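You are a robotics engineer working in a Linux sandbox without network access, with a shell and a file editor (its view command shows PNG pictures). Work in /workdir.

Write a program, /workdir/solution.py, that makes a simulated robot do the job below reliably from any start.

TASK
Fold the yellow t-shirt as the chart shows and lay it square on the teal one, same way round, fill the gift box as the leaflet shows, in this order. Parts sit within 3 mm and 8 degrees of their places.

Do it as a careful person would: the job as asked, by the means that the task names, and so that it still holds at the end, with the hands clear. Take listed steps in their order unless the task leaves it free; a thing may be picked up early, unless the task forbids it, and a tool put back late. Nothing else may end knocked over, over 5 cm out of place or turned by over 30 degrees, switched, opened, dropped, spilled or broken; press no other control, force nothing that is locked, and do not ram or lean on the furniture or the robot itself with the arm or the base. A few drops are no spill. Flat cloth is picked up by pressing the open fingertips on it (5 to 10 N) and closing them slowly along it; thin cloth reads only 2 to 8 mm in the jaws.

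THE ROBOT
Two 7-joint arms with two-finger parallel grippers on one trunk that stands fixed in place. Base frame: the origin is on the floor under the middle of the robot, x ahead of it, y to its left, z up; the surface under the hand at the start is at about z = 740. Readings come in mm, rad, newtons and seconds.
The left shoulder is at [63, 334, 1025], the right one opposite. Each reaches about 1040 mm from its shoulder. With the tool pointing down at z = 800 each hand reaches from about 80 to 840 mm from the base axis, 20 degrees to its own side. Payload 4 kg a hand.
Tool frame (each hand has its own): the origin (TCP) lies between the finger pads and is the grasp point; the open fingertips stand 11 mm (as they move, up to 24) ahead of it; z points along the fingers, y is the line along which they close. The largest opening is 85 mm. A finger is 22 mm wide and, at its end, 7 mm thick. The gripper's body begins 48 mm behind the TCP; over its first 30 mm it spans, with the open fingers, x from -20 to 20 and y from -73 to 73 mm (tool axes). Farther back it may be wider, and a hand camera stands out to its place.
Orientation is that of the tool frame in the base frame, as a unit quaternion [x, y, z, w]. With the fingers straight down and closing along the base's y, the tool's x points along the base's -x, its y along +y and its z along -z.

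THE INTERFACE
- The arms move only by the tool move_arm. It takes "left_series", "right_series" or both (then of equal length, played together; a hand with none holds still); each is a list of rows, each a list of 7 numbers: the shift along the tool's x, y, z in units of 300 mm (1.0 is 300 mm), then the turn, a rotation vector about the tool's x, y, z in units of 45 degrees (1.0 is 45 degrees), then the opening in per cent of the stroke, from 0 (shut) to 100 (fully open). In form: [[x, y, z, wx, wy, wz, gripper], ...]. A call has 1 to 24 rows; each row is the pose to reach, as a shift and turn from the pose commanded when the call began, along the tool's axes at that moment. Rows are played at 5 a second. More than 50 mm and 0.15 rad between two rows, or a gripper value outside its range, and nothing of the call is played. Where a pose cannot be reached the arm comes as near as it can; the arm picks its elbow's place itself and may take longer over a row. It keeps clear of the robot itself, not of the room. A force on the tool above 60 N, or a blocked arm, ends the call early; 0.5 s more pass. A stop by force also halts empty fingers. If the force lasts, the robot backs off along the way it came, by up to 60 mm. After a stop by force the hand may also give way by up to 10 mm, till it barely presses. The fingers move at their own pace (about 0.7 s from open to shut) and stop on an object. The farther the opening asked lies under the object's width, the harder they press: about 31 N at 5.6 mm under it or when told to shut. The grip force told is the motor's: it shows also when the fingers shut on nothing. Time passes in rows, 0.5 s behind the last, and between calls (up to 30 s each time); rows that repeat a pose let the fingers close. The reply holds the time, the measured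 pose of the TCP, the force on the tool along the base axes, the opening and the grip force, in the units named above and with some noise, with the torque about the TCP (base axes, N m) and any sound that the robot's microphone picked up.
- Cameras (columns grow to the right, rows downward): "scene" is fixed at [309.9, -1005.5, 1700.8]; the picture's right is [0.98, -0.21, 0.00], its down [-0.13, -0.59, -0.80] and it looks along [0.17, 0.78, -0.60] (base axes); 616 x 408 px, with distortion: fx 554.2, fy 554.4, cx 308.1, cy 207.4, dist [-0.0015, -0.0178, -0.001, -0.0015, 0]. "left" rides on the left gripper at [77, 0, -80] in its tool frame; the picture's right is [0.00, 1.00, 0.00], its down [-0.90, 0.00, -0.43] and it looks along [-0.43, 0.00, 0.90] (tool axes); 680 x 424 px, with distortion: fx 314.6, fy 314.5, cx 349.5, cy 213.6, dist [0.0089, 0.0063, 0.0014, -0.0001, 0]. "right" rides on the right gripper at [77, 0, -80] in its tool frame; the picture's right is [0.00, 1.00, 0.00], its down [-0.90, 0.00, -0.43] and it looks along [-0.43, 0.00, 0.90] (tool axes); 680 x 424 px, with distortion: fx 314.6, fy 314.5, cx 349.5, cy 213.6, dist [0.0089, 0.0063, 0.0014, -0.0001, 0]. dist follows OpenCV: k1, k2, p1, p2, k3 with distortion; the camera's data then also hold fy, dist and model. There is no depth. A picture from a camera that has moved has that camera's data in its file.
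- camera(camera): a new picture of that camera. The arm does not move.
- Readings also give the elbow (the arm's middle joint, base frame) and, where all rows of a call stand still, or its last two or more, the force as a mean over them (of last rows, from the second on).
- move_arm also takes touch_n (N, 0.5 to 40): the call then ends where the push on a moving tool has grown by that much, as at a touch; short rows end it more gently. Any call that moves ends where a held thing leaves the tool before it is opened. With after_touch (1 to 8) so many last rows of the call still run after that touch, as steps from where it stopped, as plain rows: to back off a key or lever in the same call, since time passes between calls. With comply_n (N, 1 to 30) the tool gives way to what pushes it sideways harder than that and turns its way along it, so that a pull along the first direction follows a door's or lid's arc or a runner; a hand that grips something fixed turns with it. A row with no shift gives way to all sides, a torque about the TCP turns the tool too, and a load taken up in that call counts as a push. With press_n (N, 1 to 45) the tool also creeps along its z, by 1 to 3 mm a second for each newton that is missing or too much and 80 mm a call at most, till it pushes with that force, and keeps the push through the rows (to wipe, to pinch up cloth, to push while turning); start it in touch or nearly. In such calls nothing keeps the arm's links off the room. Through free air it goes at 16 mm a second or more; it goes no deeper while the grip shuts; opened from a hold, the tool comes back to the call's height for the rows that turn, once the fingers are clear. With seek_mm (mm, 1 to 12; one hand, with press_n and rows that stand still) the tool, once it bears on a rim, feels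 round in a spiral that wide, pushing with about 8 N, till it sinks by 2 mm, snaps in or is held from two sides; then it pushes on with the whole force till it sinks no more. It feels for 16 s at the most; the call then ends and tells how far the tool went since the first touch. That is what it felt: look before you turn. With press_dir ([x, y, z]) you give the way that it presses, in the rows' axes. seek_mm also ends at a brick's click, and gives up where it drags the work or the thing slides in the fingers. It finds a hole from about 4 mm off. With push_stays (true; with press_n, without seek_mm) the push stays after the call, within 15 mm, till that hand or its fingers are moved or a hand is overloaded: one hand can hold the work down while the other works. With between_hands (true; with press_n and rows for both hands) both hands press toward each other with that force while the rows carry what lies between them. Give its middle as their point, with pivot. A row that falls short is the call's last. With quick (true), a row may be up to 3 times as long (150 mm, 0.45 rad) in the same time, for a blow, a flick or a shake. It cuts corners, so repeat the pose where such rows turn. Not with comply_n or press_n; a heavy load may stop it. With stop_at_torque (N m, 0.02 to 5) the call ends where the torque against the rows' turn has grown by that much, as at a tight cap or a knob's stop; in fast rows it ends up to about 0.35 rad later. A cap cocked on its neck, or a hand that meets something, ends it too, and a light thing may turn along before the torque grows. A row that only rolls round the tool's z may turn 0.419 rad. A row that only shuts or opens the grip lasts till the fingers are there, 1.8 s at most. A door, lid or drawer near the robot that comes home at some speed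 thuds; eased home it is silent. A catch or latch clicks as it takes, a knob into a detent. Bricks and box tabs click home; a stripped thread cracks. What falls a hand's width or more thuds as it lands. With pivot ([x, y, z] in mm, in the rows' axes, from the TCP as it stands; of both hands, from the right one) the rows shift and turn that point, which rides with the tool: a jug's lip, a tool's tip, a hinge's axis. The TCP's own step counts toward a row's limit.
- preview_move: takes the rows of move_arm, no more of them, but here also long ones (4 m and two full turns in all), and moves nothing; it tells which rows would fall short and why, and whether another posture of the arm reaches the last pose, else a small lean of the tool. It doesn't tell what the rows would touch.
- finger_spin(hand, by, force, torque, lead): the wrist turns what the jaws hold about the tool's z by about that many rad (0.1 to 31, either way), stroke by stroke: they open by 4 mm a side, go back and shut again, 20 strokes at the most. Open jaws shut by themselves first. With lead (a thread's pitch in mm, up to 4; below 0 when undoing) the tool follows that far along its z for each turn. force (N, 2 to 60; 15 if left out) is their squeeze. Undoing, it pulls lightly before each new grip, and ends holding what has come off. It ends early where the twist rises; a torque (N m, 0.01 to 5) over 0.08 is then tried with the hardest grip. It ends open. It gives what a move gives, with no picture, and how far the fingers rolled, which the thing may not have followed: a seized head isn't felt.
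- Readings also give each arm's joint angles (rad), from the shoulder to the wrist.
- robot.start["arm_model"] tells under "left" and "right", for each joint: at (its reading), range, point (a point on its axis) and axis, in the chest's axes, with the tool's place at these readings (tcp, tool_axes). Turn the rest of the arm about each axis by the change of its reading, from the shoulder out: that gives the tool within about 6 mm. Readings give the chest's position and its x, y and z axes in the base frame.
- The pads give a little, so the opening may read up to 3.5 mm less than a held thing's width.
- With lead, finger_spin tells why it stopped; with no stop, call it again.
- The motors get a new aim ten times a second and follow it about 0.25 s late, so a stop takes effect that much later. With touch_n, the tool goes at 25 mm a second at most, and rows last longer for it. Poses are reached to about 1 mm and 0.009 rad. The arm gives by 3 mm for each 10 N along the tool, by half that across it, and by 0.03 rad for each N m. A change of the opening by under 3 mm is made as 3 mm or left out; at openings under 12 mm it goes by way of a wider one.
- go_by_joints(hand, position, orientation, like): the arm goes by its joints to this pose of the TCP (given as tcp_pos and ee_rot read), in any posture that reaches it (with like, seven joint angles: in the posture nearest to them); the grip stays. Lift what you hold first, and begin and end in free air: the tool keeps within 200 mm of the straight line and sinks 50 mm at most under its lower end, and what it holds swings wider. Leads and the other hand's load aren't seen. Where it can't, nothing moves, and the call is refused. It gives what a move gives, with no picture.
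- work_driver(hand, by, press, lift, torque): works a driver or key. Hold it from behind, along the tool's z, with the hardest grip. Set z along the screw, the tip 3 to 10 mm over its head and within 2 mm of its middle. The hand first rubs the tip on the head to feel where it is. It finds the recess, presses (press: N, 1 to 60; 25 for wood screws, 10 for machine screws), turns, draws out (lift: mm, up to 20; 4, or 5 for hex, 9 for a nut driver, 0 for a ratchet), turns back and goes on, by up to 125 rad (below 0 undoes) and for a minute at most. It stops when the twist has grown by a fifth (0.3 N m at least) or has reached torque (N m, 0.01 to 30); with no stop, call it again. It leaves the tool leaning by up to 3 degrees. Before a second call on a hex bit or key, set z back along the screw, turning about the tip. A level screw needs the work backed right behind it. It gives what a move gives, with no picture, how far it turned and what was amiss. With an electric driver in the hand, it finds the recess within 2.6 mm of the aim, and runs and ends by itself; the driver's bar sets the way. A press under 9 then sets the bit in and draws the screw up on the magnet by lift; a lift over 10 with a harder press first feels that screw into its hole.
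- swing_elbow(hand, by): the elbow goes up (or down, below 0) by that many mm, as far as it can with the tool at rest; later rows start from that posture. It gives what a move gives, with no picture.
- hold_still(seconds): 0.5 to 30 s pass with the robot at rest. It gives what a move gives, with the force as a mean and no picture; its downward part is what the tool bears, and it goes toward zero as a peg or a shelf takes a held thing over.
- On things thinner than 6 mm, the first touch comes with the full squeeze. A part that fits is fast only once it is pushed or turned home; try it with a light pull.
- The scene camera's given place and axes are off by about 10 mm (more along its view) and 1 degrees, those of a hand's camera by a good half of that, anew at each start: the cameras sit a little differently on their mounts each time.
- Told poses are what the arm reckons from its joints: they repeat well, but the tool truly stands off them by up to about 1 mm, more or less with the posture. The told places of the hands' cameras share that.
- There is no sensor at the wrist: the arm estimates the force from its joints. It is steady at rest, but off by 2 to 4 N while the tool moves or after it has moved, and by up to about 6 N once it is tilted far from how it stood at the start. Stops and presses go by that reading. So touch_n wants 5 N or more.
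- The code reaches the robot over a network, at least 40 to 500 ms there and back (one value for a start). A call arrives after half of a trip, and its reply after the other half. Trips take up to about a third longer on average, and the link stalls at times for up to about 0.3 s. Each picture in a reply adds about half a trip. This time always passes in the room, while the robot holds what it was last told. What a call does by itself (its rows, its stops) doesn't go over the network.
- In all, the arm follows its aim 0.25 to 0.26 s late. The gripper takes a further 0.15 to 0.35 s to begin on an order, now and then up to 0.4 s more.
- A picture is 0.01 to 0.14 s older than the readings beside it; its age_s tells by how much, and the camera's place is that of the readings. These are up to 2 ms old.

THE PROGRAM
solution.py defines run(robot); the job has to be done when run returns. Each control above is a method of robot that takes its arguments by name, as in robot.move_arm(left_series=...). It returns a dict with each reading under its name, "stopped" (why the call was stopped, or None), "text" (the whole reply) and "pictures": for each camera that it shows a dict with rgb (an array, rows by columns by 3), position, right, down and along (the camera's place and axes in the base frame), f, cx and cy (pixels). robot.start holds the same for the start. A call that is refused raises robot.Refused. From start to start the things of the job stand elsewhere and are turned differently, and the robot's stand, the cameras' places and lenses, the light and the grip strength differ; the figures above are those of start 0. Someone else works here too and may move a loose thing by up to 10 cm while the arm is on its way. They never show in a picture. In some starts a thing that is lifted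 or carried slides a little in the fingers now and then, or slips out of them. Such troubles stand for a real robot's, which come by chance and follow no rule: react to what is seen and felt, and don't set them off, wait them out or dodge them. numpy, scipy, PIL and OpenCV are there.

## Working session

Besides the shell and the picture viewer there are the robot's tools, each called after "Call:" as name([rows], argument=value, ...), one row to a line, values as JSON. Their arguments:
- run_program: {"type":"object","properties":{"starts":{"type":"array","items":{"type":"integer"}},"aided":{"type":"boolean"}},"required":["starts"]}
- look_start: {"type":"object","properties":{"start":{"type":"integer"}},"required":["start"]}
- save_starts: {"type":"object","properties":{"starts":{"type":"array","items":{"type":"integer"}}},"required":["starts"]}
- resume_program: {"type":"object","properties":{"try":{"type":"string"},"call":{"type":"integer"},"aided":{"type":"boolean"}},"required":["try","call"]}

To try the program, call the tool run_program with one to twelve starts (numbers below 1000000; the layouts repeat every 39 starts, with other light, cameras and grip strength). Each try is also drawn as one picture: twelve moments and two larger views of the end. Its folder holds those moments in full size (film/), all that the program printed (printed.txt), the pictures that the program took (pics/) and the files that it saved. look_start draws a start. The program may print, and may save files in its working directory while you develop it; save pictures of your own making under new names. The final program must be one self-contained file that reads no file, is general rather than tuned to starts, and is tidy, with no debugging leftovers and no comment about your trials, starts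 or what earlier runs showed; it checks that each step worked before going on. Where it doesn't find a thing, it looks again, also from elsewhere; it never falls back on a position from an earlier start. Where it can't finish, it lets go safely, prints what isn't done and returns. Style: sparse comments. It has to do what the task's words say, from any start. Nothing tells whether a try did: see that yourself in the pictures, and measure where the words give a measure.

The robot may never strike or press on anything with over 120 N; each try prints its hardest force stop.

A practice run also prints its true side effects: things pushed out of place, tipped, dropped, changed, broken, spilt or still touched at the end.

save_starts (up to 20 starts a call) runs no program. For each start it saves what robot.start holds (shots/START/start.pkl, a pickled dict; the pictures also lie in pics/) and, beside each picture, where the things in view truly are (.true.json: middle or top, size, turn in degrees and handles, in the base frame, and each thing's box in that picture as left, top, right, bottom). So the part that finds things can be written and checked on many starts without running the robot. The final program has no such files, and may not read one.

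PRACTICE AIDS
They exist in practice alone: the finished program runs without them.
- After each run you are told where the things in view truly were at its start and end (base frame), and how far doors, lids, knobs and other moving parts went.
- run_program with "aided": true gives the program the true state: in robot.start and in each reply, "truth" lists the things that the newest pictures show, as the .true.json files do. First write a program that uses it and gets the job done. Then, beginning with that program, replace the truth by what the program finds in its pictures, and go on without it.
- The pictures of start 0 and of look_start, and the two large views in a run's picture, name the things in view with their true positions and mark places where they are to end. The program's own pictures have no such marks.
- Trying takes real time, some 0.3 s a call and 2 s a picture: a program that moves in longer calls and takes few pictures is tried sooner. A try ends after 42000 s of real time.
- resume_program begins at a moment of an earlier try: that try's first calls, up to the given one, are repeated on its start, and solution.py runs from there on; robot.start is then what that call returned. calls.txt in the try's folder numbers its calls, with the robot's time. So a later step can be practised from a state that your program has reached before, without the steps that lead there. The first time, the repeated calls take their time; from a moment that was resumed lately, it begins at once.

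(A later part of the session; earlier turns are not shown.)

```bash
cd /workdir && cat fin/1_geometry.py fin/2_vision.py fin/3_things.py
```

```text
"""Folds the yellow t-shirt onto the teal one, then fills the gift box. Lengths are in mm, angles in degrees."""
import itertools
import math
from collections import namedtuple

import cv2
import numpy as np
from scipy.ndimage import map_coordinates, uniform_filter1d
from scipy.optimize import least_squares, minimize
from scipy.spatial import cKDTree
from scipy.spatial.transform import Rotation as Rot

HANDS = ("left", "right")
SIDE = {"left": 1, "right": -1}
TABLE = 740.0
UPPER_ARM, FOREARM, WRIST = 421.0, 314.0, 310.0
CAMERA_AT = np.array([76.5, 0, -80.6])
CAMERA_AXES = np.array([[0, 1, 0], [-0.9026, 0, -0.4305], [-0.4305, 0, 0.9026]])
UP = np.array([0, 0, 1.0])
Pose = namedtuple("Pose", "p rot")


class Fault(Exception):
    """A step did not go as planned."""


class Missed(Fault):
    """A grip on the shirt failed before anything was moved, so the step can be tried again."""


# Geometry

def vec(*values):
    return np.array(values, float)


def at(xy, z):
    return vec(xy[0], xy[1], z)


def unit(v):
    return np.asarray(v, float) / np.linalg.norm(v)


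def bearing(v):
    return math.degrees(math.atan2(v[1], v[0]))


def heading(angle):
    return vec(math.cos(math.radians(angle)), math.sin(math.radians(angle)), 0)


def wrap(angle, period=360):
    return (angle + period / 2) % period - period / 2


def turned(angle):
    return Rot.from_euler("z", angle, degrees=True)


class Frame:
    """A frame on the table: s runs along the bearing yaw, t to its left."""

    def __init__(self, origin, yaw):
        self.origin, self.yaw = at(origin, 0), yaw
        self.along, self.left = heading(yaw), heading(yaw + 90)

    def point(self, s, t, z):
        return self.origin + np.multiply.outer(s, self.along) + np.multiply.outer(t, self.left) + np.multiply.outer(z, UP)

    def local(self, points):
        return (points - self.origin) @ np.array([self.along, self.left]).T


def shoulder(hand):
    return vec(60, 330 * SIDE[hand], 1025)


def outward(hand, p):
    return bearing(p - shoulder(hand))


def down(yaw, lean=0.0, toward=None):
    """Fingers down with the camera on the side yaw, leant so that the tips swing toward a bearing (yaw if none)."""
    axis = heading((yaw if toward is None else toward) - 90)
    return Rot.from_rotvec(math.radians(lean) * axis) * Rot.from_euler("zx", [-yaw, 180], degrees=True)


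def pitched(rot, angle):
    return Rot.from_euler("y", -angle, degrees=True) * rot


def posture(hand, p, rot):
    """Yaw, counted without passing the end of the wrist's travel, and the rotation vector of the lean."""
    z = rot.apply(UP)
    swing = vec(z[1], -z[0], 0) * math.acos(np.clip(-z[2], -1, 1)) / max(math.hypot(z[0], z[1]), 1e-9)
    out = outward(hand, p)
    return out + wrap(bearing((Rot.from_rotvec(-swing) * rot).apply([1, 0, 0])) - out), swing


def between(hand, start, end, n):
    """n poses on the straight way from one pose to another."""
    (yaw0, swing0), (yaw1, swing1) = posture(hand, *start[:2]), posture(hand, *end[:2])
    return [(start[0] + (end[0] - start[0]) * f, Rot.from_rotvec(swing0 + (swing1 - swing0) * f) * down(yaw0 + (yaw1 - yaw0) * f))
            for f in np.arange(1, n + 1) / n]


def gaze(eye, target, yaw=0.0):
    """Pose that puts the hand's camera at eye and the target in the part of its picture that the fingers leave free."""
    along = unit(target - eye)
    right = unit(np.cross(along, heading(yaw) + 0.3 * UP))
    rot = Rot.from_matrix(np.array([right, np.cross(along, right), along]).T @ CAMERA_AXES) * Rot.from_euler("y", -10, degrees=True)
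    return eye - rot.apply(CAMERA_AT), rot


def tips(p, rot):
    """Pose that brings the lowest edge of the shut fingertips to p."""
    x, y = np.clip(rot.as_matrix()[2, :2] / 0.15, -1, 1)
    return p - rot.apply([-11 * x, -7 * y, 24]), rot


def reaches(hand, p, rot):
    return 255 < np.linalg.norm(p - rot.apply(WRIST * UP) - shoulder(hand)) < 712


def planar_joints(hand, p, lean):
    """Shoulder, elbow and wrist angles (rad) with the elbow up and the tool leant away from the shoulder."""
    d, lean = p - shoulder(hand), math.radians(lean)
    u, v = math.hypot(d[0], d[1]) - WRIST * math.sin(lean), d[2] + WRIST * math.cos(lean)
    elbow = math.acos(np.clip((u * u + v * v - UPPER_ARM ** 2 - FOREARM ** 2) / (2 * UPPER_ARM * FOREARM), -1, 1))
    upper = math.atan2(u, v) - math.atan2(FOREARM * math.sin(elbow), UPPER_ARM + FOREARM * math.cos(elbow))
    return upper, elbow, math.pi - lean - upper - elbow


def easy(hand, p, yaw):
    """The most upright orientation in which the hand reaches p with ease."""
    for lean in sorted(range(-40, 110, 2), key=abs):
        _, elbow, wrist = planar_joints(hand, p, lean)
        if 0.5 < elbow < 2.35 and abs(wrist) < 1.85:
            return down(yaw, lean, outward(hand, p))
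    raise Fault("a place is out of reach")


def eased(hand, p, rot):
    """The pose, pitched forward or back as little as brings it within reach."""
    for pitch in sorted(range(-30, 62, 2), key=abs):
        if reaches(hand, p, pitched(rot, pitch)):
            return p, pitched(rot, pitch)
    return p, easy(hand, p, posture(hand, p, rot)[0])


def links(hand, p, rot):
    """Points along the arm with its elbow up, and the arm's radius at each."""
    top, wrist = shoulder(hand), p - rot.apply(WRIST * UP)
    d, u = min(np.linalg.norm(wrist - top), UPPER_ARM + FOREARM), unit(wrist - top)
    ahead = (d * d + UPPER_ARM ** 2 - FOREARM ** 2) / (2 * d)
    elbow = top + u * ahead + unit(UP - u * u[2]) * math.sqrt(max(UPPER_ARM ** 2 - ahead ** 2, 0))
    arm = [np.linspace(top, elbow, 9), np.linspace(elbow, wrist, 7), np.linspace(wrist, p - rot.apply(110 * UP), 5)]
    gripper = p + rot.apply([(0, 40, -60), (0, -40, -60), (75, 25, -85), (75, -25, -85), (0, 0, 0)])
    return np.vstack(arm + [gripper]), np.repeat([55, 45, 25], [16, 5, 5])


def gap(left, right):
    """Clearance between the arms in these two poses."""
    (a, radius_a), (b, radius_b) = links("left", *left[:2]), links("right", *right[:2])
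    return (np.linalg.norm(a[:, None] - b, axis=2) - radius_a[:, None] - radius_b).min()


# Pictures

YELLOW, RED = (-76, 13), (-12, 16)  # hue and its tolerance
TABLE_TINT = vec(-0.13, -0.13)


def ramp(x, zero, one):
    return np.clip((x - zero) / (one - zero), 0, 1).astype(np.float32)


def blobs(mask, least):
    """Masks of the connected patches of at least this many pixels, the largest first."""
    _, labels, stats, _ = cv2.connectedComponentsWithStats(mask.astype(np.uint8))
    areas = stats[1:, cv2.CC_STAT_AREA]
    return [labels == k + 1 for k in np.argsort(-areas) if areas[k] >= least]


def morph(mask, operation, size):
    return cv2.morphologyEx(mask.astype(np.uint8), operation, cv2.getStructuringElement(cv2.MORPH_ELLIPSE, (size, size)))


class View:
    """A picture with its camera. mount corrects the camera's told place, cast its colours."""

    def __init__(self, picture, mount=np.zeros(6), cast=np.zeros(2)):
        self.rgb = np.ascontiguousarray(picture["rgb"])
        self.told_eye = np.array(picture["position"], float)
        self.told_axes = np.array([picture["right"], picture["down"], picture["along"]], float)
        self.correct(mount)
        self.K = np.array([[picture["f"], 0, picture["cx"]], [0, picture.get("fy", picture["f"]), picture["cy"]], [0, 0, 1.0]])
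        self.dist = np.array(picture.get("dist", np.zeros(5)), float)
        self.grey = cv2.cvtColor(self.rgb, cv2.COLOR_RGB2GRAY).astype(np.float32)
        light = np.log(cv2.GaussianBlur(self.rgb.astype(np.float32), (0, 0), 0.8) + 4)
        self.tint = (light[..., ::2] - light[..., 1:2] - cast).astype(np.float32)

    def correct(self, mount):
        self.eye = self.told_eye + mount[3:] @ self.told_axes
        self.axes = Rot.from_rotvec(mount[:3]).as_matrix().T @ self.told_axes
        return self

    def project(self, points):
        c = (np.asarray(points, float) - self.eye) @ self.axes.T
        z = np.where(c[..., 2] > 1, c[..., 2], np.nan)
        x, y = c[..., 0] / z, c[..., 1] / z
        r2 = np.where(x * x + y * y < 3.5, x * x + y * y, np.nan)
        k1, k2, p1, p2, k3 = self.dist
        gain = 1 + r2 * (k1 + r2 * (k2 + r2 * k3))
        u = x * gain + 2 * p1 * x * y + p2 * (r2 + 2 * x * x)
        v = y * gain + p1 * (r2 + 2 * y * y) + 2 * p2 * x * y
        return np.nan_to_num(np.stack([u, v], -1) * self.K.diagonal()[:2] + self.K[:2, 2], nan=-1e4)

    def rays(self, pixels):
        flat = cv2.undistortPoints(np.asarray(pixels, float).reshape(-1, 1, 2), self.K, self.dist).reshape(-1, 2)
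        return np.c_[flat, np.ones(len(flat))] @ self.axes

    def on_plane(self, pixels, z):
        d = self.rays(pixels)
        return self.eye + d * ((z - self.eye[2]) / d[:, 2])[:, None]

    def sample(self, image, points):
        """The image's values at a grid of points in space; 0 outside the picture."""
        uv = self.project(points).astype(np.float32)
        return cv2.remap(image, uv[..., 0], uv[..., 1], cv2.INTER_LINEAR)

    def colour(self, hue, tolerance):
        """How well each pixel matches a strong colour, from 0 to 1."""
        strength, angle = cv2.cartToPolar(self.tint[..., 0].copy(), self.tint[..., 1].copy(), angleInDegrees=True)
        return ramp(strength, 0.3, 0.5) * ramp(np.abs(wrap(angle - hue)), tolerance + 3, tolerance - 3)

    def neutral(self):
        tint = cv2.GaussianBlur(self.tint, (0, 0), 0.8)
        return ramp(tint.sum(2), -0.19, -0.09) * ramp(np.linalg.norm(tint, axis=2), 0.26, 0.18)

    def warmth(self):
        return cv2.GaussianBlur(self.tint[..., 0] - self.tint[..., 1], (0, 0), 1)

    def metal(self):
        return cv2.morphologyEx(self.neutral() * ramp(self.warmth(), 0.045, 0.025), cv2.MORPH_OPEN, np.ones((3, 3)))

    def table(self):
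        return ramp(np.linalg.norm(cv2.GaussianBlur(self.tint, (0, 0), 1.2) - TABLE_TINT, axis=2), 0.14, 0.08)

    def clear(self):
        """1 where the open fingers leave the view free."""
        mask = np.ones(self.grey.shape, np.float32)
        for k in (1, -1):
            shape = vec((100, 35), (175, 35), (360, 190), (360, 230), (125, 230), (100, 100)) * (k, 1) + self.K[:2, 2]
            cv2.fillPoly(mask, [shape.astype(np.int32)], 0)
        return mask


def colour_cast(view):
    """The camera's colour cast, from a picture that mostly shows the table."""
    tints = view.tint[20:280:2, 120:560:2].reshape(-1, 2)
    middle = vec(-0.15, -0.16)
    for reach in (0.15, 0.08, 0.05):
        middle = np.median(tints[np.argsort(np.linalg.norm(tints - middle, axis=1))[:int(reach * 4 * len(tints))]], 0)
    return middle - TABLE_TINT


def edge_near(image, spots, across, reach):
    """Where the image rises most steeply along each direction within reach of its spot, and by how much a pixel."""
    steps = np.arange(-reach - 0.5, reach + 0.51, 0.1)
    where = spots[:, None] + across[:, None] * steps[:, None]
    profile = map_coordinates(image, [where[..., 1], where[..., 0]], order=3, mode="nearest")
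    rise = profile[:, 10:] - profile[:, :-10]
    return spots + across * steps[5:-5][rise.argmax(1)][:, None], rise.max(1)


def edge_normals(spots, along, bright):
    across = (along - spots)[:, ::-1] * (1, -1)
    return across * (np.sign(np.sum(across * (bright - spots), 1)) / (np.linalg.norm(across, axis=1) + 1e-9))[:, None]


def mount_error(pictures, pose):
    """How a hand's camera sits off its told mount, from the edges of the open finger pads. pose goes with the first picture."""
    view, grey = View(pictures[0]), np.mean([View(picture).grey for picture in pictures], 0)
    view.told_eye, view.told_axes = pose.rot.inv().apply(view.told_eye - pose.p), CAMERA_AXES
    edges = (((6, 42.5, 11), (-5, 42.5, 11), (0, 0, 1), 10), ((-11.1, 42.5, 4), (-11.1, 42.5, -20), (-1, 0, 0), 14),
             ((11, 48.9, -4), (11, 48.9, -24), (0, -1, 0), 12), ((11, 44.8, -26.5), (11, 48, -26.5), (0, 0, 1), 6))
    spots, along, bright = np.array([np.array([p, p + unit(np.subtract(b, a)), p + n]) * (1, k, 1) for k in (1, -1)
                                     for a, b, n, count in edges for p in np.linspace(a, b, count)]).transpose(1, 0, 2)

    def seen(mount, points=spots):
        return view.correct(mount).project(points)

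    mount = np.zeros(6)
    across = edge_normals(seen(mount), seen(mount, along), seen(mount, bright))
    gy, gx = np.gradient(cv2.GaussianBlur(np.log(grey + 20), (0, 0), 2))
    steps = np.arange(-12, 12.1, 0.75)
    shifts = np.array(list(itertools.product(steps, steps, 2 * steps)))
    c = (spots - view.told_eye) @ CAMERA_AXES.T - shifts[:, None]
    u, v = (np.rint(c[..., i] / c[..., 2] * view.K[i, i] + view.K[i, 2]).astype(int).clip(0, grey.shape[1 - i] - 1) for i in (0, 1))
    mount[3:] = shifts[np.minimum(gx[v, u] * across[:, 0] + gy[v, u] * across[:, 1], 0.1).sum(1).argmax()]
    sharp, spread = cv2.GaussianBlur(grey, (0, 0), 0.8), vec(0.007, 0.007, 0.007, 4, 4, 8)
    for reach in (4, 2.5, 2):
        hits, rise = edge_near(sharp, seen(mount), across, reach)
        mount = least_squares(lambda m: np.r_[np.sum((seen(m) - hits) * across, 1) * (rise > 2), 0.15 * m / spread],
                              mount, loss="cauchy", f_scale=0.3, x_scale=spread).x
    return mount


# The box and its parts

def block(x, y, z, radius=0.0):
    corners = np.array(list(itertools.product((-1, 1), repeat=3)), float)
    if not radius:
        return corners * vec(x, y, z) / 2
    ball = np.array([unit(v) for v in itertools.product((0, 1), repeat=3) if any(v)]) * radius
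    return (corners[:, None] * (vec(x, y, z) / 2 - radius + ball)).reshape(-1, 3)


def drum(diameter, low, high):
    return np.array([heading(a) * diameter / 2 + z * UP for z in (low, high) for a in range(0, 360, 15)])


# In a part's own frame the jaws close along y. pocket and yaw are in the box's frame; hold is the fingertips' height.
Part = namedtuple("Part", "name colour size solids label round pocket yaw hold squeeze")
PARTS = (
    Part("glasses case", (122, 14), (125, 50, 38), [block(124, 49, 38, 13)], [], False, (57.7, -106.6), 0, 22, 6),
    Part("strap tin", None, (40, 40, 34), [drum(40, 14, 17)], [], True, (-39.9, -80.8), 0, 21.5, 6),
    Part("mist bottle", (59, 22), (28, 28, 86), [drum(27.5, -43, -13), drum(27.5, 11, 17), drum(19, 17, 43)],
         [drum(27.5, -13, 11)], True, (-39.9, -137.5), 0, 40, 5),
    Part("wipes box", (214, 15), (24, 42, 60), [block(24, 42, 60)], [], False, (-97.6, -131.5), 0, 36, 2.2),
    Part("sun stick", (-46, 19), (22, 22, 62), [drum(22, -31, -2), drum(22, 23, 31)], [drum(22, -2, 23)], True, (-97.6, -75.9), 90, 38, 5),
)
BOX_SIZE, FLOOR, FOAM, RIM, TEAL_TOP = (262, 332), TABLE + 4, TABLE + 23.2, TABLE + 28, TABLE + 25


def standing(pose):
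    return pose.rot.apply(UP)[2] > 0.9


def squat(part):
    return part.size[0] > 2 * part.size[2]


def height(part, rot):
    return abs(rot.apply(part.size)[2])


def part_mask(view, part):
    return view.colour(*part.colour) if part.colour else view.metal()


def silhouette(view, part, pose):
    """The part's colour as it would cover the picture: a window of the picture and the cover in it."""
    solids = [(pose.p + pose.rot.apply(solid), shade) for group, shade in ((part.solids, 255), (part.label, 0)) for solid in group]
    solids.sort(key=lambda entry: -np.linalg.norm(entry[0].mean(0) - view.eye))
    hulls = [cv2.convexHull(view.project(solid).astype(np.float32))[:, 0] for solid, _ in solids]
    size = np.array(view.grey.shape[::-1])
    low = np.clip(np.vstack(hulls).min(0) - 8, 0, size - 1).astype(int)
    high = np.clip(np.vstack(hulls).max(0) + 9, low + 1, size).astype(int)
    cover = np.zeros((high - low)[::-1], np.uint8)
    for hull, (_, shade) in zip(hulls, solids):
        inset = hull - 0.6 * np.sign(hull - hull.mean(0))
        cv2.fillConvexPoly(cover, np.rint((inset - low) * 16).astype(np.int32), shade, cv2.LINE_AA, 4)
    return np.s_[low[1]:high[1], low[0]:high[0]], cover / np.float32(255)


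def match(view, mask, part, pose):
    """How well the part in this pose explains the mask, from 0 to 1."""
    window, cover = silhouette(view, part, pose)
    shared = float(np.sum(cover * mask[window]))
    return shared / (cover.sum() + mask[window].sum() - shared + 1e-6)


def fit_part(view, mask, part, place, start, steps):
    """The pose place(x) in which the part covers the mask best, and how well."""
    def misfit(x):
        window, cover = silhouette(view, part, place(x))
        return -float(np.sum(cover * (mask[window] - 0.3)))

    simplex = np.vstack([start, start + np.diag(steps)])
    pose = place(minimize(misfit, start, method="Nelder-Mead", options={"initial_simplex": simplex, "xatol": 0.05, "fatol": 0.5}).x)
    return pose, match(view, mask, part, pose)


def guises(view, part):
    """The ways in which the part can rest, upright first, each with the shape that shows of it and the mask that shows it."""
    mask, lying = part_mask(view, part), Rot.from_euler("y", 90, degrees=True)
    yield Rot.identity(), part, mask
    if not part.round:
        yield Rot.from_euler("x", 90, degrees=True), part, mask
    if not part.colour and view.eye[2] > TABLE + 400:
        yield lying, part._replace(solids=[drum(37, -17, 17)]), view.neutral()
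    elif not part.colour:
        yield lying, part._replace(solids=[drum(37, -8, 8)]), mask
    elif not squat(part):
        yield lying, part, mask


def label_up(view, part, pose):
    """The lying part's pose with its upper end where the label shows. Of the tin only the bare half has been fitted."""
    label, off = (view.rgb.min(2), 0) if part.colour else (view.neutral() * view.warmth(), 9)
    face, across, axis = pose.rot.as_matrix().T
    middle = pose.p + face * np.sign(face @ (view.eye - pose.p)) * part.size[0] / 2
    band = np.multiply.outer(np.linspace(3, 11, 9) + off, axis)[:, None] + np.multiply.outer(np.linspace(-7, 7, 15), across)
    upper, lower = (np.percentile(view.sample(label, middle + k * band), 85) for k in (1, -1))
    rot = turned(180) * pose.rot if lower > 1.1 * upper and not part.label else pose.rot
    return Pose(pose.p + rot.apply(off * UP), rot)


def printed(view, blob):
    """Whether a grey patch is the shirt's dark print rather than the tin."""
    cloth = (morph(blob, cv2.MORPH_DILATE, 21) > 0) & (view.colour(*YELLOW) > 0.5)
    return cloth.sum() > 50 and np.median(view.grey[blob]) < 0.65 * np.median(view.grey[cloth])


def candidates(view, mask, shape, rest, support):
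    """For each patch of the mask that is about the right size, the poses in which the shape fits it and how well."""
    joined = morph(mask > 0.5, cv2.MORPH_CLOSE, 2 * int((5500 if shape.label else 600) / (view.eye[2] - TABLE)) + 3)
    for blob in blobs(joined, 25):
        pixel = np.argwhere(blob).mean(0)[::-1]
        floor = support(view.on_plane(pixel, TABLE + shape.size[2] / 2)[0])
        if floor is None or not shape.colour and printed(view, blob):
            continue
        z = floor + height(shape, rest) / 2
        middle = view.on_plane(pixel, z)[0, :2]

        def place(x):
            return Pose(at(x, z), turned(x[2]) * rest if len(x) > 2 else rest)

        if 0.3 < blob.sum() / (silhouette(view, shape, place(middle))[1].sum() + 1) < 4:
            yaws = range(0, 360 if shape.label else 180, 60)
            for start in [middle] if shape.round and standing(place(middle)) else [np.r_[middle, yaw] for yaw in yaws]:
                yield fit_part(view, mask, shape, place, start, (4, 4, 20)[:len(start)])


def find_part(view, part, support):
    """The part's pose and the quality of the match. support gives the height of what is under a place, or None."""
    found = [(pose, quality * (1 if standing(pose) else 0.93)) for rest, shape, mask in guises(view, part)
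             for pose, quality in candidates(view, mask * view.clear(), shape, rest, support)]
    pose, quality = max(found, key=lambda entry: entry[1], default=(None, 0))
    return label_up(view, part, pose) if pose and not standing(pose) else pose, quality


def slide(gripped, view, part, pose):
    """How far ahead and up the part has slid in the fingers, from the view in which it was gripped in this pose to a later one."""
    ways = np.array([np.cross(UP, gripped.axes[0]), UP])

    def place(x):
        return Pose(pose.p + x @ ways, pose.rot)

    then, now = (fit_part(gripped, part_mask(seen, part), part, place, np.zeros(2), (3, 3))[0].p for seen in (gripped, view))
    # A change of light mimics a slide along the line of sight, so a plumb slide is assumed where one fits.
    seen, sight = ways @ (now - then), ways @ (gripped.eye - pose.p)
    plumb = seen - sight * seen[0] / sight[0]
    return (seen if part.colour and 2.5 < abs(seen[0]) < 15 else plumb) * (2 < abs(plumb[1]) < 15)


def steady(before, after, part):
    """How alike the held part shows in two views, from 0 to 1. Its foot, which a pocket may hide, is left out."""
    u, v = np.rint(before.K[:2, 2]).astype(int)
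    masks = [part_mask(view, part)[v + 50:, u - 45:u + 45] for view in (before, after)]
    return np.minimum(*masks).sum() / (np.maximum(*masks).sum() + 1)


def seated(view, box, part):
    """Whether the part shows down in its pocket rather than on the foam."""
    def matching(foot):
        middle = foot + part.size[2] / 2
        shape = part._replace(solids=[np.maximum(solid, (-np.inf, -np.inf, FOAM - middle)) for solid in part.solids])
        return match(view, part_mask(view, part), shape, Pose(box.point(*part.pocket, middle), turned(box.yaw)))

    return matching(FLOOR) > max(matching(FOAM), 0.35)


def rim(middle, size, z, round_, brighter):
    """Points round a rim in the box's frame, each with a second one along the rim and a third on its brighter side."""
    x, y = np.array(size[:2]) / 2 + 0.55
    if round_:
        spots = [(heading(a) * x, a) for a in range(0, 360, 12)]
    else:
        spots = [(heading(a) * out + heading(a + 90) * u, a)
                 for a, out, half in ((0, x, y), (90, y, x), (180, x, y), (270, y, x)) for u in np.arange(4 - half, half - 3, 5)]
    return np.array([(p, p + heading(a + 90), p + brighter * heading(a)) for p, a in spots]) + at(middle, z)


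def find_box(view):
    """The box's frame, in which red walls show all round and white foam on the right, or None."""
    red, white = morph(view.colour(*RED) > 0.5, cv2.MORPH_CLOSE, 3), view.neutral()
    near_red = morph(red, cv2.MORPH_DILATE, 3).astype(np.float32)
    walls = rim((0, 0), np.subtract(BOX_SIZE, 6), RIM, False, 1)[:, 0].T
    foam = rim((0, -106.6), (235, 92), FOAM, False, 1)[:, 0].T

    def likeness(box):
        return view.sample(near_red, box.point(*walls)[None]).mean() + view.sample(white, box.point(*foam)[None]).mean()

    boxes = []
    for blob in blobs(red, 300)[:4]:
        middle, size, angle = cv2.minAreaRect(view.on_plane(np.argwhere(blob)[:, ::-1], RIM)[:, :2].astype(np.float32))
        for quarter, corner in itertools.product(range(4), itertools.product((0, 1, -1), repeat=2)):
            yaw = wrap(angle + 90 * quarter)
            boxes.append(Frame(Frame(middle, yaw).point(*(np.roll(size, quarter) - BOX_SIZE) * corner / 2, 0), yaw))
    box = max(boxes, key=likeness, default=None)
    return box if box and likeness(box) > 1.1 else None


def fit_box(view, box, empty):
    """The box's frame from the edges of the foam and its empty pockets, and how many of their points agree with it."""
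    rims = [rim(part.pocket, part.size, FOAM - 2, part.round, 1) for part in empty] + [rim((0, -106.6), (251.5, 108.4), FOAM, False, -1)]
    rims = np.concatenate(rims)
    rims = rims[view.sample(view.clear(), box.point(*rims[:, 0].T)[None])[0] > 0.9].transpose(1, 0, 2)
    if rims.shape[1] < 30:
        return box, 0
    pivot = rims[0].mean(0) * (1, 1, 0)
    image = cv2.GaussianBlur(np.log(view.grey + 10), (0, 0), 0.7)

    def frame(x):
        yaw = box.yaw + x[2]
        return Frame(box.point(*pivot) + at(x, 0) - turned(yaw).apply(pivot), yaw)

    def seen(x, k=0):
        return view.project(frame(x).point(*rims[k].T))

    x = np.zeros(3)
    across = edge_normals(seen(x), seen(x, 1), seen(x, 2))
    gy, gx = np.gradient(cv2.GaussianBlur(image, (0, 0), 1.3))

    def contrast(x):
        u, v = np.rint(seen(x)).astype(int).clip(0, np.array(image.shape[::-1]) - 1).T
        return np.minimum(gx[v, u] * across[:, 0] + gy[v, u] * across[:, 1], 0.04).sum()

    x = max((vec(dx, dy, 0) for dx in np.arange(-9, 9.1, 1.5) for dy in np.arange(-9, 9.1, 1.5)), key=contrast)
    for reach in (4, 2.5, 2):
        hits, rise = edge_near(image, seen(x), across, reach)

        def misses(x):
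            return np.sum((seen(x) - hits) * across, 1) * (rise > 0.025)

        x = least_squares(lambda x: np.r_[misses(x), 0.3 * x[2]], x, loss="cauchy", f_scale=0.7).x
    return frame(x), int(np.sum((rise > 0.025) & (np.abs(misses(x)) < 0.8)))
```

```bash
cd /workdir && cat fin/4_arms.py fin/5_bench.py
```

```text
# The arms

class Arms:
    """Moves the hands in the base frame. A goal is a position, an orientation and an opening; None keeps each."""

    def __init__(self, robot):
        self.robot, self.state = robot, robot.start
        self.pose = {hand: self.measured(hand) for hand in HANDS}
        self.opening = dict.fromkeys(HANDS, 100)
        self.optics = dict.fromkeys(HANDS, ())

    def measured(self, hand):
        return Pose(np.array(self.state[hand + "_tcp_pos"], float), Rot.from_quat(self.state[hand + "_ee_rot"]))

    def width(self, hand):
        return float(self.state[hand + "_gripper_width"])

    def picture(self, hand):
        return self.robot.camera(camera=hand)["pictures"][hand]

    def look(self, hand):
        return View(self.picture(hand), *self.optics[hand])

    def series(self, paths):
        def row(start, p, rot, opening):
            back = start.rot.inv()
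            return np.r_[back.apply(p - start.p) / 300, (back * rot).as_rotvec() / (math.pi / 4), opening].tolist()

        return {hand + "_series": [row(self.pose[hand], *goal) for goal in path] for hand, path in paths.items()}

    def possible(self, paths):
        return "every row is in reach" in self.robot.preview_move(**self.series(paths))["text"]

    def play(self, paths, **options):
        """Plays a list of goals for each hand. True if a touch that was asked for ended them."""
        for first in range(0, len(next(iter(paths.values()))), 24):
            piece = {hand: path[first:first + 24] for hand, path in paths.items()}
            self.state = self.robot.move_arm(**self.series(piece), **options)
            trouble = self.state["stopped"] or ("out of reach" in self.state["text"] and "a pose was out of reach")
            for hand, path in piece.items():
                self.pose[hand] = self.measured(hand) if trouble or "press_n" in options else Pose(*path[-1][:2])
                self.opening[hand] = path[-1][2]
            if trouble and not options:
                raise Fault(trouble)
            if trouble:
                return True
        return False

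    def go(self, goals, step=45, wait=0, **options):
        ends, n = {}, 1
        for hand, goal in goals.items():
            now = (*self.pose[hand], self.opening[hand])
            ends[hand] = [old if new is None else new for old, new in itertools.zip_longest(now, goal)]
            way = Rot.concatenate([now[1]] + [rot for _, rot in between(hand, now, ends[hand], 8)])
            turn = 8 * (way[:-1].inv() * way[1:]).magnitude().max()
            n = max(n, math.ceil(np.linalg.norm(ends[hand][0] - now[0]) / step), math.ceil(turn / 0.14))
        return self.play({hand: [(*pose, end[2]) for pose in between(hand, self.pose[hand], end, n)] + [end] * wait
                          for hand, end in ends.items()}, **options)

    def move(self, hand, p=None, rot=None, opening=None, **options):
        return self.go({hand: (p, rot, opening)}, **options)

    def shift(self, hands, by, opening=None, **options):
        return self.go({hand: (self.pose[hand].p + by, None, opening) for hand in hands}, **options)

    def grip(self, hands, opening):
        self.play({hand: [(*self.pose[hand], opening)] for hand in hands})

    def rise(self, z):
        """Brings the hands that are lower straight up to z."""
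        goals = {hand: eased(hand, at(p, z), rot) for hand, (p, rot) in self.pose.items() if p[2] < z - 1}
        if goals:
            self.go(goals)

    def home(self, hand, p, rot):
        """Goes to the pose by the joints, into the posture with the elbow up."""
        upper, elbow, wrist = planar_joints(hand, p, math.degrees(np.linalg.norm(posture(hand, p, rot)[1])))
        like = [-SIDE[hand] * math.radians(outward(hand, p)), upper, 0, elbow, 0, wrist, 0]
        try:
            self.state = self.robot.go_by_joints(hand=hand, position=p.tolist(), orientation=rot.as_quat().tolist(), like=like)
        except self.robot.Refused:
            self.move(hand, p, rot)
        self.pose[hand] = self.measured(hand) if self.state["stopped"] else Pose(p, rot)

    def travel(self, goals):
        """Goes through free air, and sets right an arm whose elbow has wandered."""
        try:
            self.go(goals, wait=1)
            astray = [hand for hand in goals if abs(self.state[hand + "_joint angles"][2]) > 0.55]
        except Fault:
            astray = goals
        for hand in astray:
            self.home(hand, *goals[hand][:2])

    def unload(self):
        """Sets down whatever the hands still hold, right under them, and brings them up."""
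        for hand in HANDS:
            if self.width(hand) > 0.3 and self.state[hand + "_grasp_force"] > 3:
                p, rot = self.pose[hand]
                self.move(hand, at(p, TABLE + 45), easy(hand, at(p, TABLE + 45), posture(hand, p, rot)[0]), step=5, touch_n=7)
                self.grip([hand], min(self.width(hand) / 0.85 + 25, 100))
        self.rise(TABLE + 175)


# The table

GRID = np.stack(np.meshgrid(np.arange(150, 950, 5.0), np.arange(-800, 850, 5.0), TABLE, indexing="ij"), -1)[:, :, 0]
LOOKOUTS = ((560, 0), (520, -130), (560, 150), (460, 0), (420, -270))
NEAR, TRAVEL = TABLE + 140, TABLE + 175


def park(hand):
    return vec(380, 540 * SIDE[hand], 1040), down(20 * SIDE[hand])


def radius(hand, p):
    return np.linalg.norm((p - shoulder(hand))[..., :2], axis=-1)


class Bench:
    """What has been seen of the table: its edges, the box, the loose parts and the room between them."""

    def __init__(self, arms):
        self.arms, self.box, self.parts, self.middle, self.gripped = arms, None, {}, 0.0, None
        pictures, start = {hand: [arms.robot.start["pictures"][hand]] for hand in HANDS}, dict(arms.pose)
        for x, go in ((500, arms.home), (560, arms.move)):
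            for hand, goal in self.lookouts(x, 0).items():
                go(hand, *goal[:2])
                pictures[hand].append(arms.picture(hand))
        for hand, taken in pictures.items():
            arms.optics[hand] = mount_error(taken, start[hand]), colour_cast(View(taken[-1]))
        self.survey([])

    def lookouts(self, x, aside):
        return {hand: (*gaze(vec(x, k * max(k * y, 70), 1380), vec(640, y, TABLE)), 100)
                for hand, k in SIDE.items() for y in [self.middle + aside + 165 * k]}

    def support(self, p):
        """The height on which a loose part would rest at p, or None where none can be."""
        s, t = self.box.local(p)
        if abs(s) < BOX_SIZE[0] / 2 and abs(t) < BOX_SIZE[1] / 2:
            return FOAM if t < -35 else TEAL_TOP + 12
        return TABLE if p[0] > self.front and s < 200 and t > -700 and p[1] < self.end else None

    def survey(self, wanted, first=0):
        """Looks from above, and again from elsewhere till the box and the wanted parts are found."""
        self.arms.rise(TRAVEL)
        self.parts, box = {}, None
        for x, aside in np.roll(LOOKOUTS, -first, 0):
            self.arms.travel(self.lookouts(x, aside))
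            views = [self.arms.look(hand) for hand in HANDS]
            if not box:
                box = next(filter(None, map(find_box, views[::-1])), None)
                if not box:
                    continue
                self.box = box
                self.map(views)
            for part in wanted:
                pose, quality = max((find_part(view, part, self.support) for view in views), key=lambda found: found[1])
                if quality > 0.42:
                    self.parts.setdefault(part.name, pose)
            if len(self.parts) == len(wanted):
                break
        if not box:
            raise Fault("the box was not found")
        self.middle = box.origin[1] + 50

    def map(self, views):
        bare = np.max([view.sample(view.table() * view.clear(), GRID) for view in views], 0) > 0.5
        bare = blobs(morph(bare, cv2.MORPH_OPEN, 5), 0)[0]
        self.front = np.percentile(GRID[bare.argmax(0)[bare.any(0)], 0, 0], 15)
        self.end = np.percentile(GRID[0, -1 - bare[:, ::-1].argmax(1)[bare.any(1)], 1], 70)
        self.room = 5 * cv2.distanceTransform(np.pad(bare, 1).astype(np.uint8), cv2.DIST_L2, 5)[1:-1, 1:-1]
        self.line = float(np.clip(250, self.box.origin[1] + BOX_SIZE[1] / 2 + 197, self.end - 250))

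    def clearance(self, points, part):
        """How far the points are from the box's walls and from the parts other than this one."""
        beyond = np.abs(self.box.local(points)) - np.divide(BOX_SIZE, 2)
        walls = np.linalg.norm(np.maximum(beyond, 0), axis=-1) - np.minimum(beyond.max(-1), 0)
        things = [pose.p + pose.rot.apply(np.vstack(other.solids) * (scale, 1, scale)) for other in PARTS for scale in (1, 0.6, 0.2)
                  for name, pose in self.parts.items() if name == other.name != part.name]
        return np.min([walls] + [cKDTree(thing[:, :2]).query(points[..., :2])[0] for thing in things], 0)

    def free_spot(self, hand, part, needed, limit=np.inf):
        """A place with this much room, right of the limit if may be, that this hand and the right one reach."""
        other_arm = radius(HANDS[hand == "left"], GRID) - 240
        room = np.min([self.room + max(needed - 110, 0), self.clearance(GRID, part), other_arm], 0)
        cost = 6 * np.maximum(needed - room, 0) + 2 * np.maximum(GRID[..., 1] - limit, 0) + 0.1 * np.abs(radius("right", GRID) - 450)
        cost += 4 * np.maximum(-460 - self.box.local(GRID)[..., 1], 0)
        cost += 1e4 * ((np.abs(radius(hand, GRID) - 480) > 200) | (np.abs(radius("right", GRID) - 480) > 200) | (np.minimum(room, self.room) < 40))
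        if cost.min() >= 1e4:
            raise Fault("there is no free place for the " + part.name)
        return GRID.reshape(-1, 3)[cost.argmin()]


# Handling the parts

def grip_height(part, lean):
    """The TCP's height over the foot of a part that it holds. The fingertips come forward as the jaws close."""
    ahead = 24 - 13 * (part.size[1] / 85) ** 2.7
    return part.hold + ahead * math.cos(math.radians(lean)) + 11 * math.sin(math.radians(lean))


def least_lean(hand, p, yaw):
    return next((lean for lean in range(0, 40, 3) if all(reaches(hand, at(p, z), down(yaw, lean)) for z in (TABLE + 45, NEAR))), 0)


def grip_yaw(bench, hand, part, pose):
    out = outward(hand, pose.p)
    if not (standing(pose) and part.round):
        return out + wrap(bearing(pose.rot.apply(vec(1, 0, 0) if standing(pose) or squat(part) else UP)) - out, 180)

    def freedom(yaw):
        fingers = pose.p + np.outer([-35, -15, 15, 35] + np.repeat([-0.5, 0.5], 2) * part.size[1], heading(yaw + 90))
        return min(bench.clearance(fingers, part).min(), 35) - 0.02 * abs(yaw - out)

    return max(out + np.arange(-90, 91, 15), key=freedom)


def finger_room(bench, hand, part):
    """The part's width between the jaws, and the room for a finger on its tighter side."""
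    pose = bench.parts[part.name]
    across = heading(grip_yaw(bench, hand, part, pose) + 90)
    width = part.size[0] if part.round else np.abs(pose.rot.inv().apply(across)) @ part.size
    return width, bench.clearance(pose.p + np.outer((-0.5, 0.5), width * across), part).min()


def hover(arms, hand, p, rot, z, opening=None):
    """Goes over p at the height z, or as high as the arm reaches there."""
    z = next((h for h in np.arange(z, TABLE + 105, -5) if reaches(hand, at(p, h), rot)), z)
    arms.move(hand, at(p, z), rot, opening, wait=1)


def lower(arms, hand, p, step, force=7):
    """True if the hand met something on its way to p."""
    return arms.move(hand, p, step=step, touch_n=force)


def inspect(bench, hand, part, lean=0):
    """Looks at the part from straight above. Returns its pose and the lean in which the hand reaches it."""
    arms, pose = bench.arms, bench.parts[part.name]
    for _ in range(4):
        yaw, expected = grip_yaw(bench, hand, part, pose), pose.p
        lean = max(lean, least_lean(hand, expected, yaw))
        hover(arms, hand, expected, down(yaw, lean), NEAR + (bench.support(expected) or TABLE) - TABLE, 100)
        pose, quality = find_part(arms.look(hand), part, lambda p: bench.support(p) if np.linalg.norm(p - expected) < 170 else None)
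        if quality < 0.5:
            break
        bench.parts[part.name] = pose
        if np.linalg.norm(pose.p - expected) < 12:
            return pose, lean
    raise Fault("the %s is not where it was seen" % part.name)


def holding(arms, hand, width):
    return -4 < arms.width(hand) - width < 3 and arms.state[hand + "_grasp_force"] > 2


def clamp(arms, hand, part, width):
    """Shuts the jaws on the part gently, and a little tighter if they hardly press."""
    arms.grip([hand], (width - part.squeeze) / 0.85)
    if arms.state[hand + "_grasp_force"] < 5:
        arms.grip([hand], (width + 4) / 0.85)
        arms.grip([hand], (width - part.squeeze - 1) / 0.85)


def grasp(bench, hand, part, p, rot):
    """Comes down to p with the jaws round the part, shuts them and lifts. False if the part is not in them."""
    arms, (width, room) = bench.arms, finger_room(bench, hand, part)
    opening = (width + 2 * np.clip(room - 18, 4, 12)) / 0.85
    arms.move(hand, p + UP * (part.size[2] - part.hold + 22), rot, opening)
    lower(arms, hand, p, 5)
    if arms.pose[hand].p[2] < p[2] + 6:
        clamp(arms, hand, part, width)
    if holding(arms, hand, width):
        bench.gripped = arms.look(hand)
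    else:
        arms.grip([hand], opening)
    hover(arms, hand, arms.pose[hand].p, rot, TRAVEL)
    return holding(arms, hand, width)


def let_go(arms, hand, part, by):
    arms.grip([hand], (arms.width(hand) + by) / 0.85)
    p, rot = arms.pose[hand]
    arms.move(hand, p - rot.apply(UP) * (part.size[2] - part.hold + 12), step=15)
    hover(arms, hand, arms.pose[hand].p, rot, NEAR)


def put(arms, hand, part, p, rot):
    """Carries the part over p, lowers the TCP to p and lets go."""
    hover(arms, hand, p, rot, TRAVEL)
    arms.move(hand, p + 22 * UP, step=30)
    lower(arms, hand, p + 0.3 * UP, 3)
    let_go(arms, hand, part, 18)


def stand_up(bench, hand, part):
    """Lays a fallen part in a free place, crosswise to the arm, and tips it upright there."""
    arms, pose = bench.arms, bench.parts[part.name]
    if height(part, pose.rot) > part.size[0] + 1:  # its label shows only from the side
        hover(arms, hand, pose.p, down(grip_yaw(bench, hand, part, Pose(pose.p, turned(90) * pose.rot))), NEAR)
        pose = label_up(arms.look(hand), part, pose)
    foot = bearing(-pose.rot.apply(UP))
    level = max(height(part, pose.rot) / 2 + 12, 27)
    yaw, spot = grip_yaw(bench, hand, part, pose), bench.free_spot(hand, part, 170)
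    if not grasp(bench, hand, part, pose.p + UP * (level - height(part, pose.rot) / 2), down(yaw)):
        return
    across = outward(hand, spot) - 90 * SIDE[hand]
    put(arms, hand, part, at(spot, TABLE + level), down(outward(hand, spot) + wrap(across + yaw - foot - outward(hand, spot))))
    bench.parts[part.name] = Pose(at(spot, pose.p[2]), turned(across - foot) * pose.rot)
    pose = inspect(bench, hand, part)[0]
    if standing(pose):
        return
    foot = across + wrap(bearing(pose.rot.apply(UP)) - across, 180)
    above = min(part.hold + 20, part.size[2] + 2)
    p = at(pose.p + heading(foot) * (part.size[2] / 2 - above), max(pose.p[2] + 10, TABLE + 25))
    hover(arms, hand, p, down(foot, 55), NEAR)
    if grasp(bench, hand, part, p, down(foot, 55)):
        put(arms, hand, part, at(pose.p, TABLE + above), down(foot, -35))
        bench.parts[part.name] = Pose(at(pose.p, TABLE + part.size[2] / 2), turned(foot))


def lay_flat(bench, hand, part):
    """Takes a part that stands on its narrow side to a free place, and sets it down there leaning past its balance."""
    pose, spot = bench.parts[part.name], bench.free_spot(hand, part, 170)
    out = outward(hand, spot)
    if grasp(bench, hand, part, pose.p + 24 * UP, down(grip_yaw(bench, hand, part, pose))):
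        put(bench.arms, hand, part, spot + 42 * UP, down(out, 48, out - 90 * SIDE[hand]))
        bench.parts[part.name] = Pose(spot + UP * part.size[2] / 2, turned(out))


def drag(bench, hand, part, lean):
    """Draws a low part by its top toward its freer side."""
    arms, pose = bench.arms, bench.parts[part.name]
    yaw, top = grip_yaw(bench, hand, part, pose), pose.p + UP * height(part, pose.rot) / 2

    def room(way):
        return bench.clearance(pose.p + np.outer((20, 45, 70), way), part).min() if bench.support(pose.p + 90 * way) else -1

    arms.move(hand, *tips(top + 15 * UP, down(yaw, lean)), 0, wait=3)
    lower(arms, hand, arms.pose[hand].p - 19 * UP, 3)
    arms.shift([hand], 40 * max(heading(yaw + 90), heading(yaw - 90), key=room), step=5, press_n=7)
    hover(arms, hand, *arms.pose[hand], NEAR)


def take(bench, hand, part, lean=0):
    """Grips the part upright and lifts it. Returns the lean of the grip."""
    bench.arms.travel({other: park(other) for other in HANDS if other != hand})
    for needed in (20, 20, 0, 35, 0, 35, 0):
        pose, lean = inspect(bench, hand, part, lean)
        p = pose.p + UP * (grip_height(part, lean) - part.size[2] / 2)
        if pose.p[2] < TABLE + 27 and finger_room(bench, hand, part)[1] < needed:
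            drag(bench, hand, part, lean)
        elif not standing(pose):
            (lay_flat if squat(part) else stand_up)(bench, hand, part)
        elif grasp(bench, hand, part, p, down(grip_yaw(bench, hand, part, pose), lean)):
            return lean
    raise Fault("the %s could not be gripped" % part.name)


def set_aside(bench, hand, part, lean):
    spot = bench.free_spot(hand, part, 55 + max(part.size[:2]) / 2, bench.line - 330)
    put(bench.arms, hand, part, spot + grip_height(part, lean) * UP, down((outward(hand, spot) + outward("right", spot)) / 2, lean))


def clear_table(bench):
    """Moves the loose parts out of the room that the shirt needs."""
    faults = 0
    for _ in range(14):
        bench.survey(PARTS, faults)
        edges = {part.name: bench.parts[part.name].p[1] + max(part.size[:2]) / 2 for part in PARTS if part.name in bench.parts}
        part = max(PARTS, key=lambda part: edges.get(part.name, -np.inf))
        if edges.get(part.name, -np.inf) < bench.line - 285:
            return
        hand = "right" if radius("right", bench.parts[part.name].p) < 680 else "left"
        try:
            set_aside(bench, hand, part, take(bench, hand, part))
        except Fault as fault:
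            faults += 1
            print("While clearing the table:", fault)
            bench.arms.unload()
            if faults == 3:
                break
    raise Fault("the table could not be cleared")


def sight_box(bench, part, empty, lean):
    """Measures the box from beside the pocket and from over it, with the part in the right hand. True if it was seen."""
    arms, fits = bench.arms, []
    for aside, z in (((-50, -70), TRAVEL), ((0, 0), RIM + 40 + grip_height(part, lean))):
        p = bench.box.point(*np.add(part.pocket, aside), 0)
        hover(arms, "right", p, down(bench.box.yaw + part.yaw, lean), TRAVEL)
        hover(arms, "right", p, down(bench.box.yaw + part.yaw, lean), z)
        fits.append(fit_box(arms.look("right"), bench.box, empty))
        best, agreeing = max(fits, key=lambda fit: fit[1])
        if agreeing > 55:
            alike = [box.origin for box, count in fits if count > 55 and np.linalg.norm(box.origin - best.origin) < 2.5]
            bench.box = Frame(np.mean(alike, 0), best.yaw)
    return agreeing > 55


def sink(arms, hand, home):
    """Lowers a part to its home, pushing harder if it catches on the rim. True if it went all the way."""
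    lower(arms, hand, home, 2.5)
    caught = arms.pose[hand].p[2]
    return caught < home[2] + 7.5 or any(not lower(arms, hand, at(home, caught - 15), 2.5, 11) or arms.pose[hand].p[2] < caught - 8.5
                                         for _ in range(2))


def seat(bench, part, lean):
    """Lets the part down into its pocket, allowing for how it has slid in the fingers. True if it is in."""
    arms, hand, yaw, width = bench.arms, "right", bench.box.yaw + part.yaw, part.size[1]
    view = arms.look(hand)
    ahead, up = slide(bench.gripped, view, part, bench.parts[part.name])
    for offset in (0, -1.8, 1.8):
        home = bench.box.point(*part.pocket, FLOOR + 0.5 + grip_height(part, lean) - up) + (offset - ahead) * heading(yaw)
        arms.move(hand, home + 34 * UP, down(yaw, lean), step=15, wait=1)
        sunk = sink(arms, hand, home)
        if not holding(arms, hand, width):
            arms.grip([hand], (width + 8) / 0.85)
            lower(arms, hand, home, 2.5)
            clamp(arms, hand, part, width)
            sunk = arms.pose[hand].p[2] < home[2] + 7
        if not holding(arms, hand, width) or steady(view, arms.look(hand), part) < 0.7:
            return False
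        if sunk:
            return True
        arms.move(hand, home + 34 * UP, step=15)
    return False


def insert(bench, part, empty):
    arms, hand = bench.arms, "right"
    if part.name not in bench.parts:
        raise Fault("the %s was not found" % part.name)
    if radius(hand, bench.parts[part.name].p) > 700:
        set_aside(bench, "left", part, take(bench, "left", part))
        return False
    lean = take(bench, hand, part, least_lean(hand, bench.box.point(*part.pocket, 0), bench.box.yaw + part.yaw))
    if not (sight_box(bench, part, empty, lean) and seat(bench, part, lean)):
        hover(arms, hand, *arms.pose[hand], TRAVEL)
        if holding(arms, hand, part.size[1]):
            set_aside(bench, hand, part, lean)
        raise Fault("the %s did not go into its pocket" % part.name)
    let_go(arms, hand, part, 8)
    return seated(arms.look(hand), bench.box, part)


def fill_box(bench, remaining):
    """Puts the parts in their pockets in the leaflet's order, and takes them off the list as they go in."""
    for part in list(remaining):
        for attempt in range(6):
            try:
                bench.survey(remaining, attempt)
                if insert(bench, part, remaining):
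                    remaining.remove(part)
                    break
            except Fault as fault:
                print("While filling the box:", fault)
                bench.arms.unload()
        else:
            return
```

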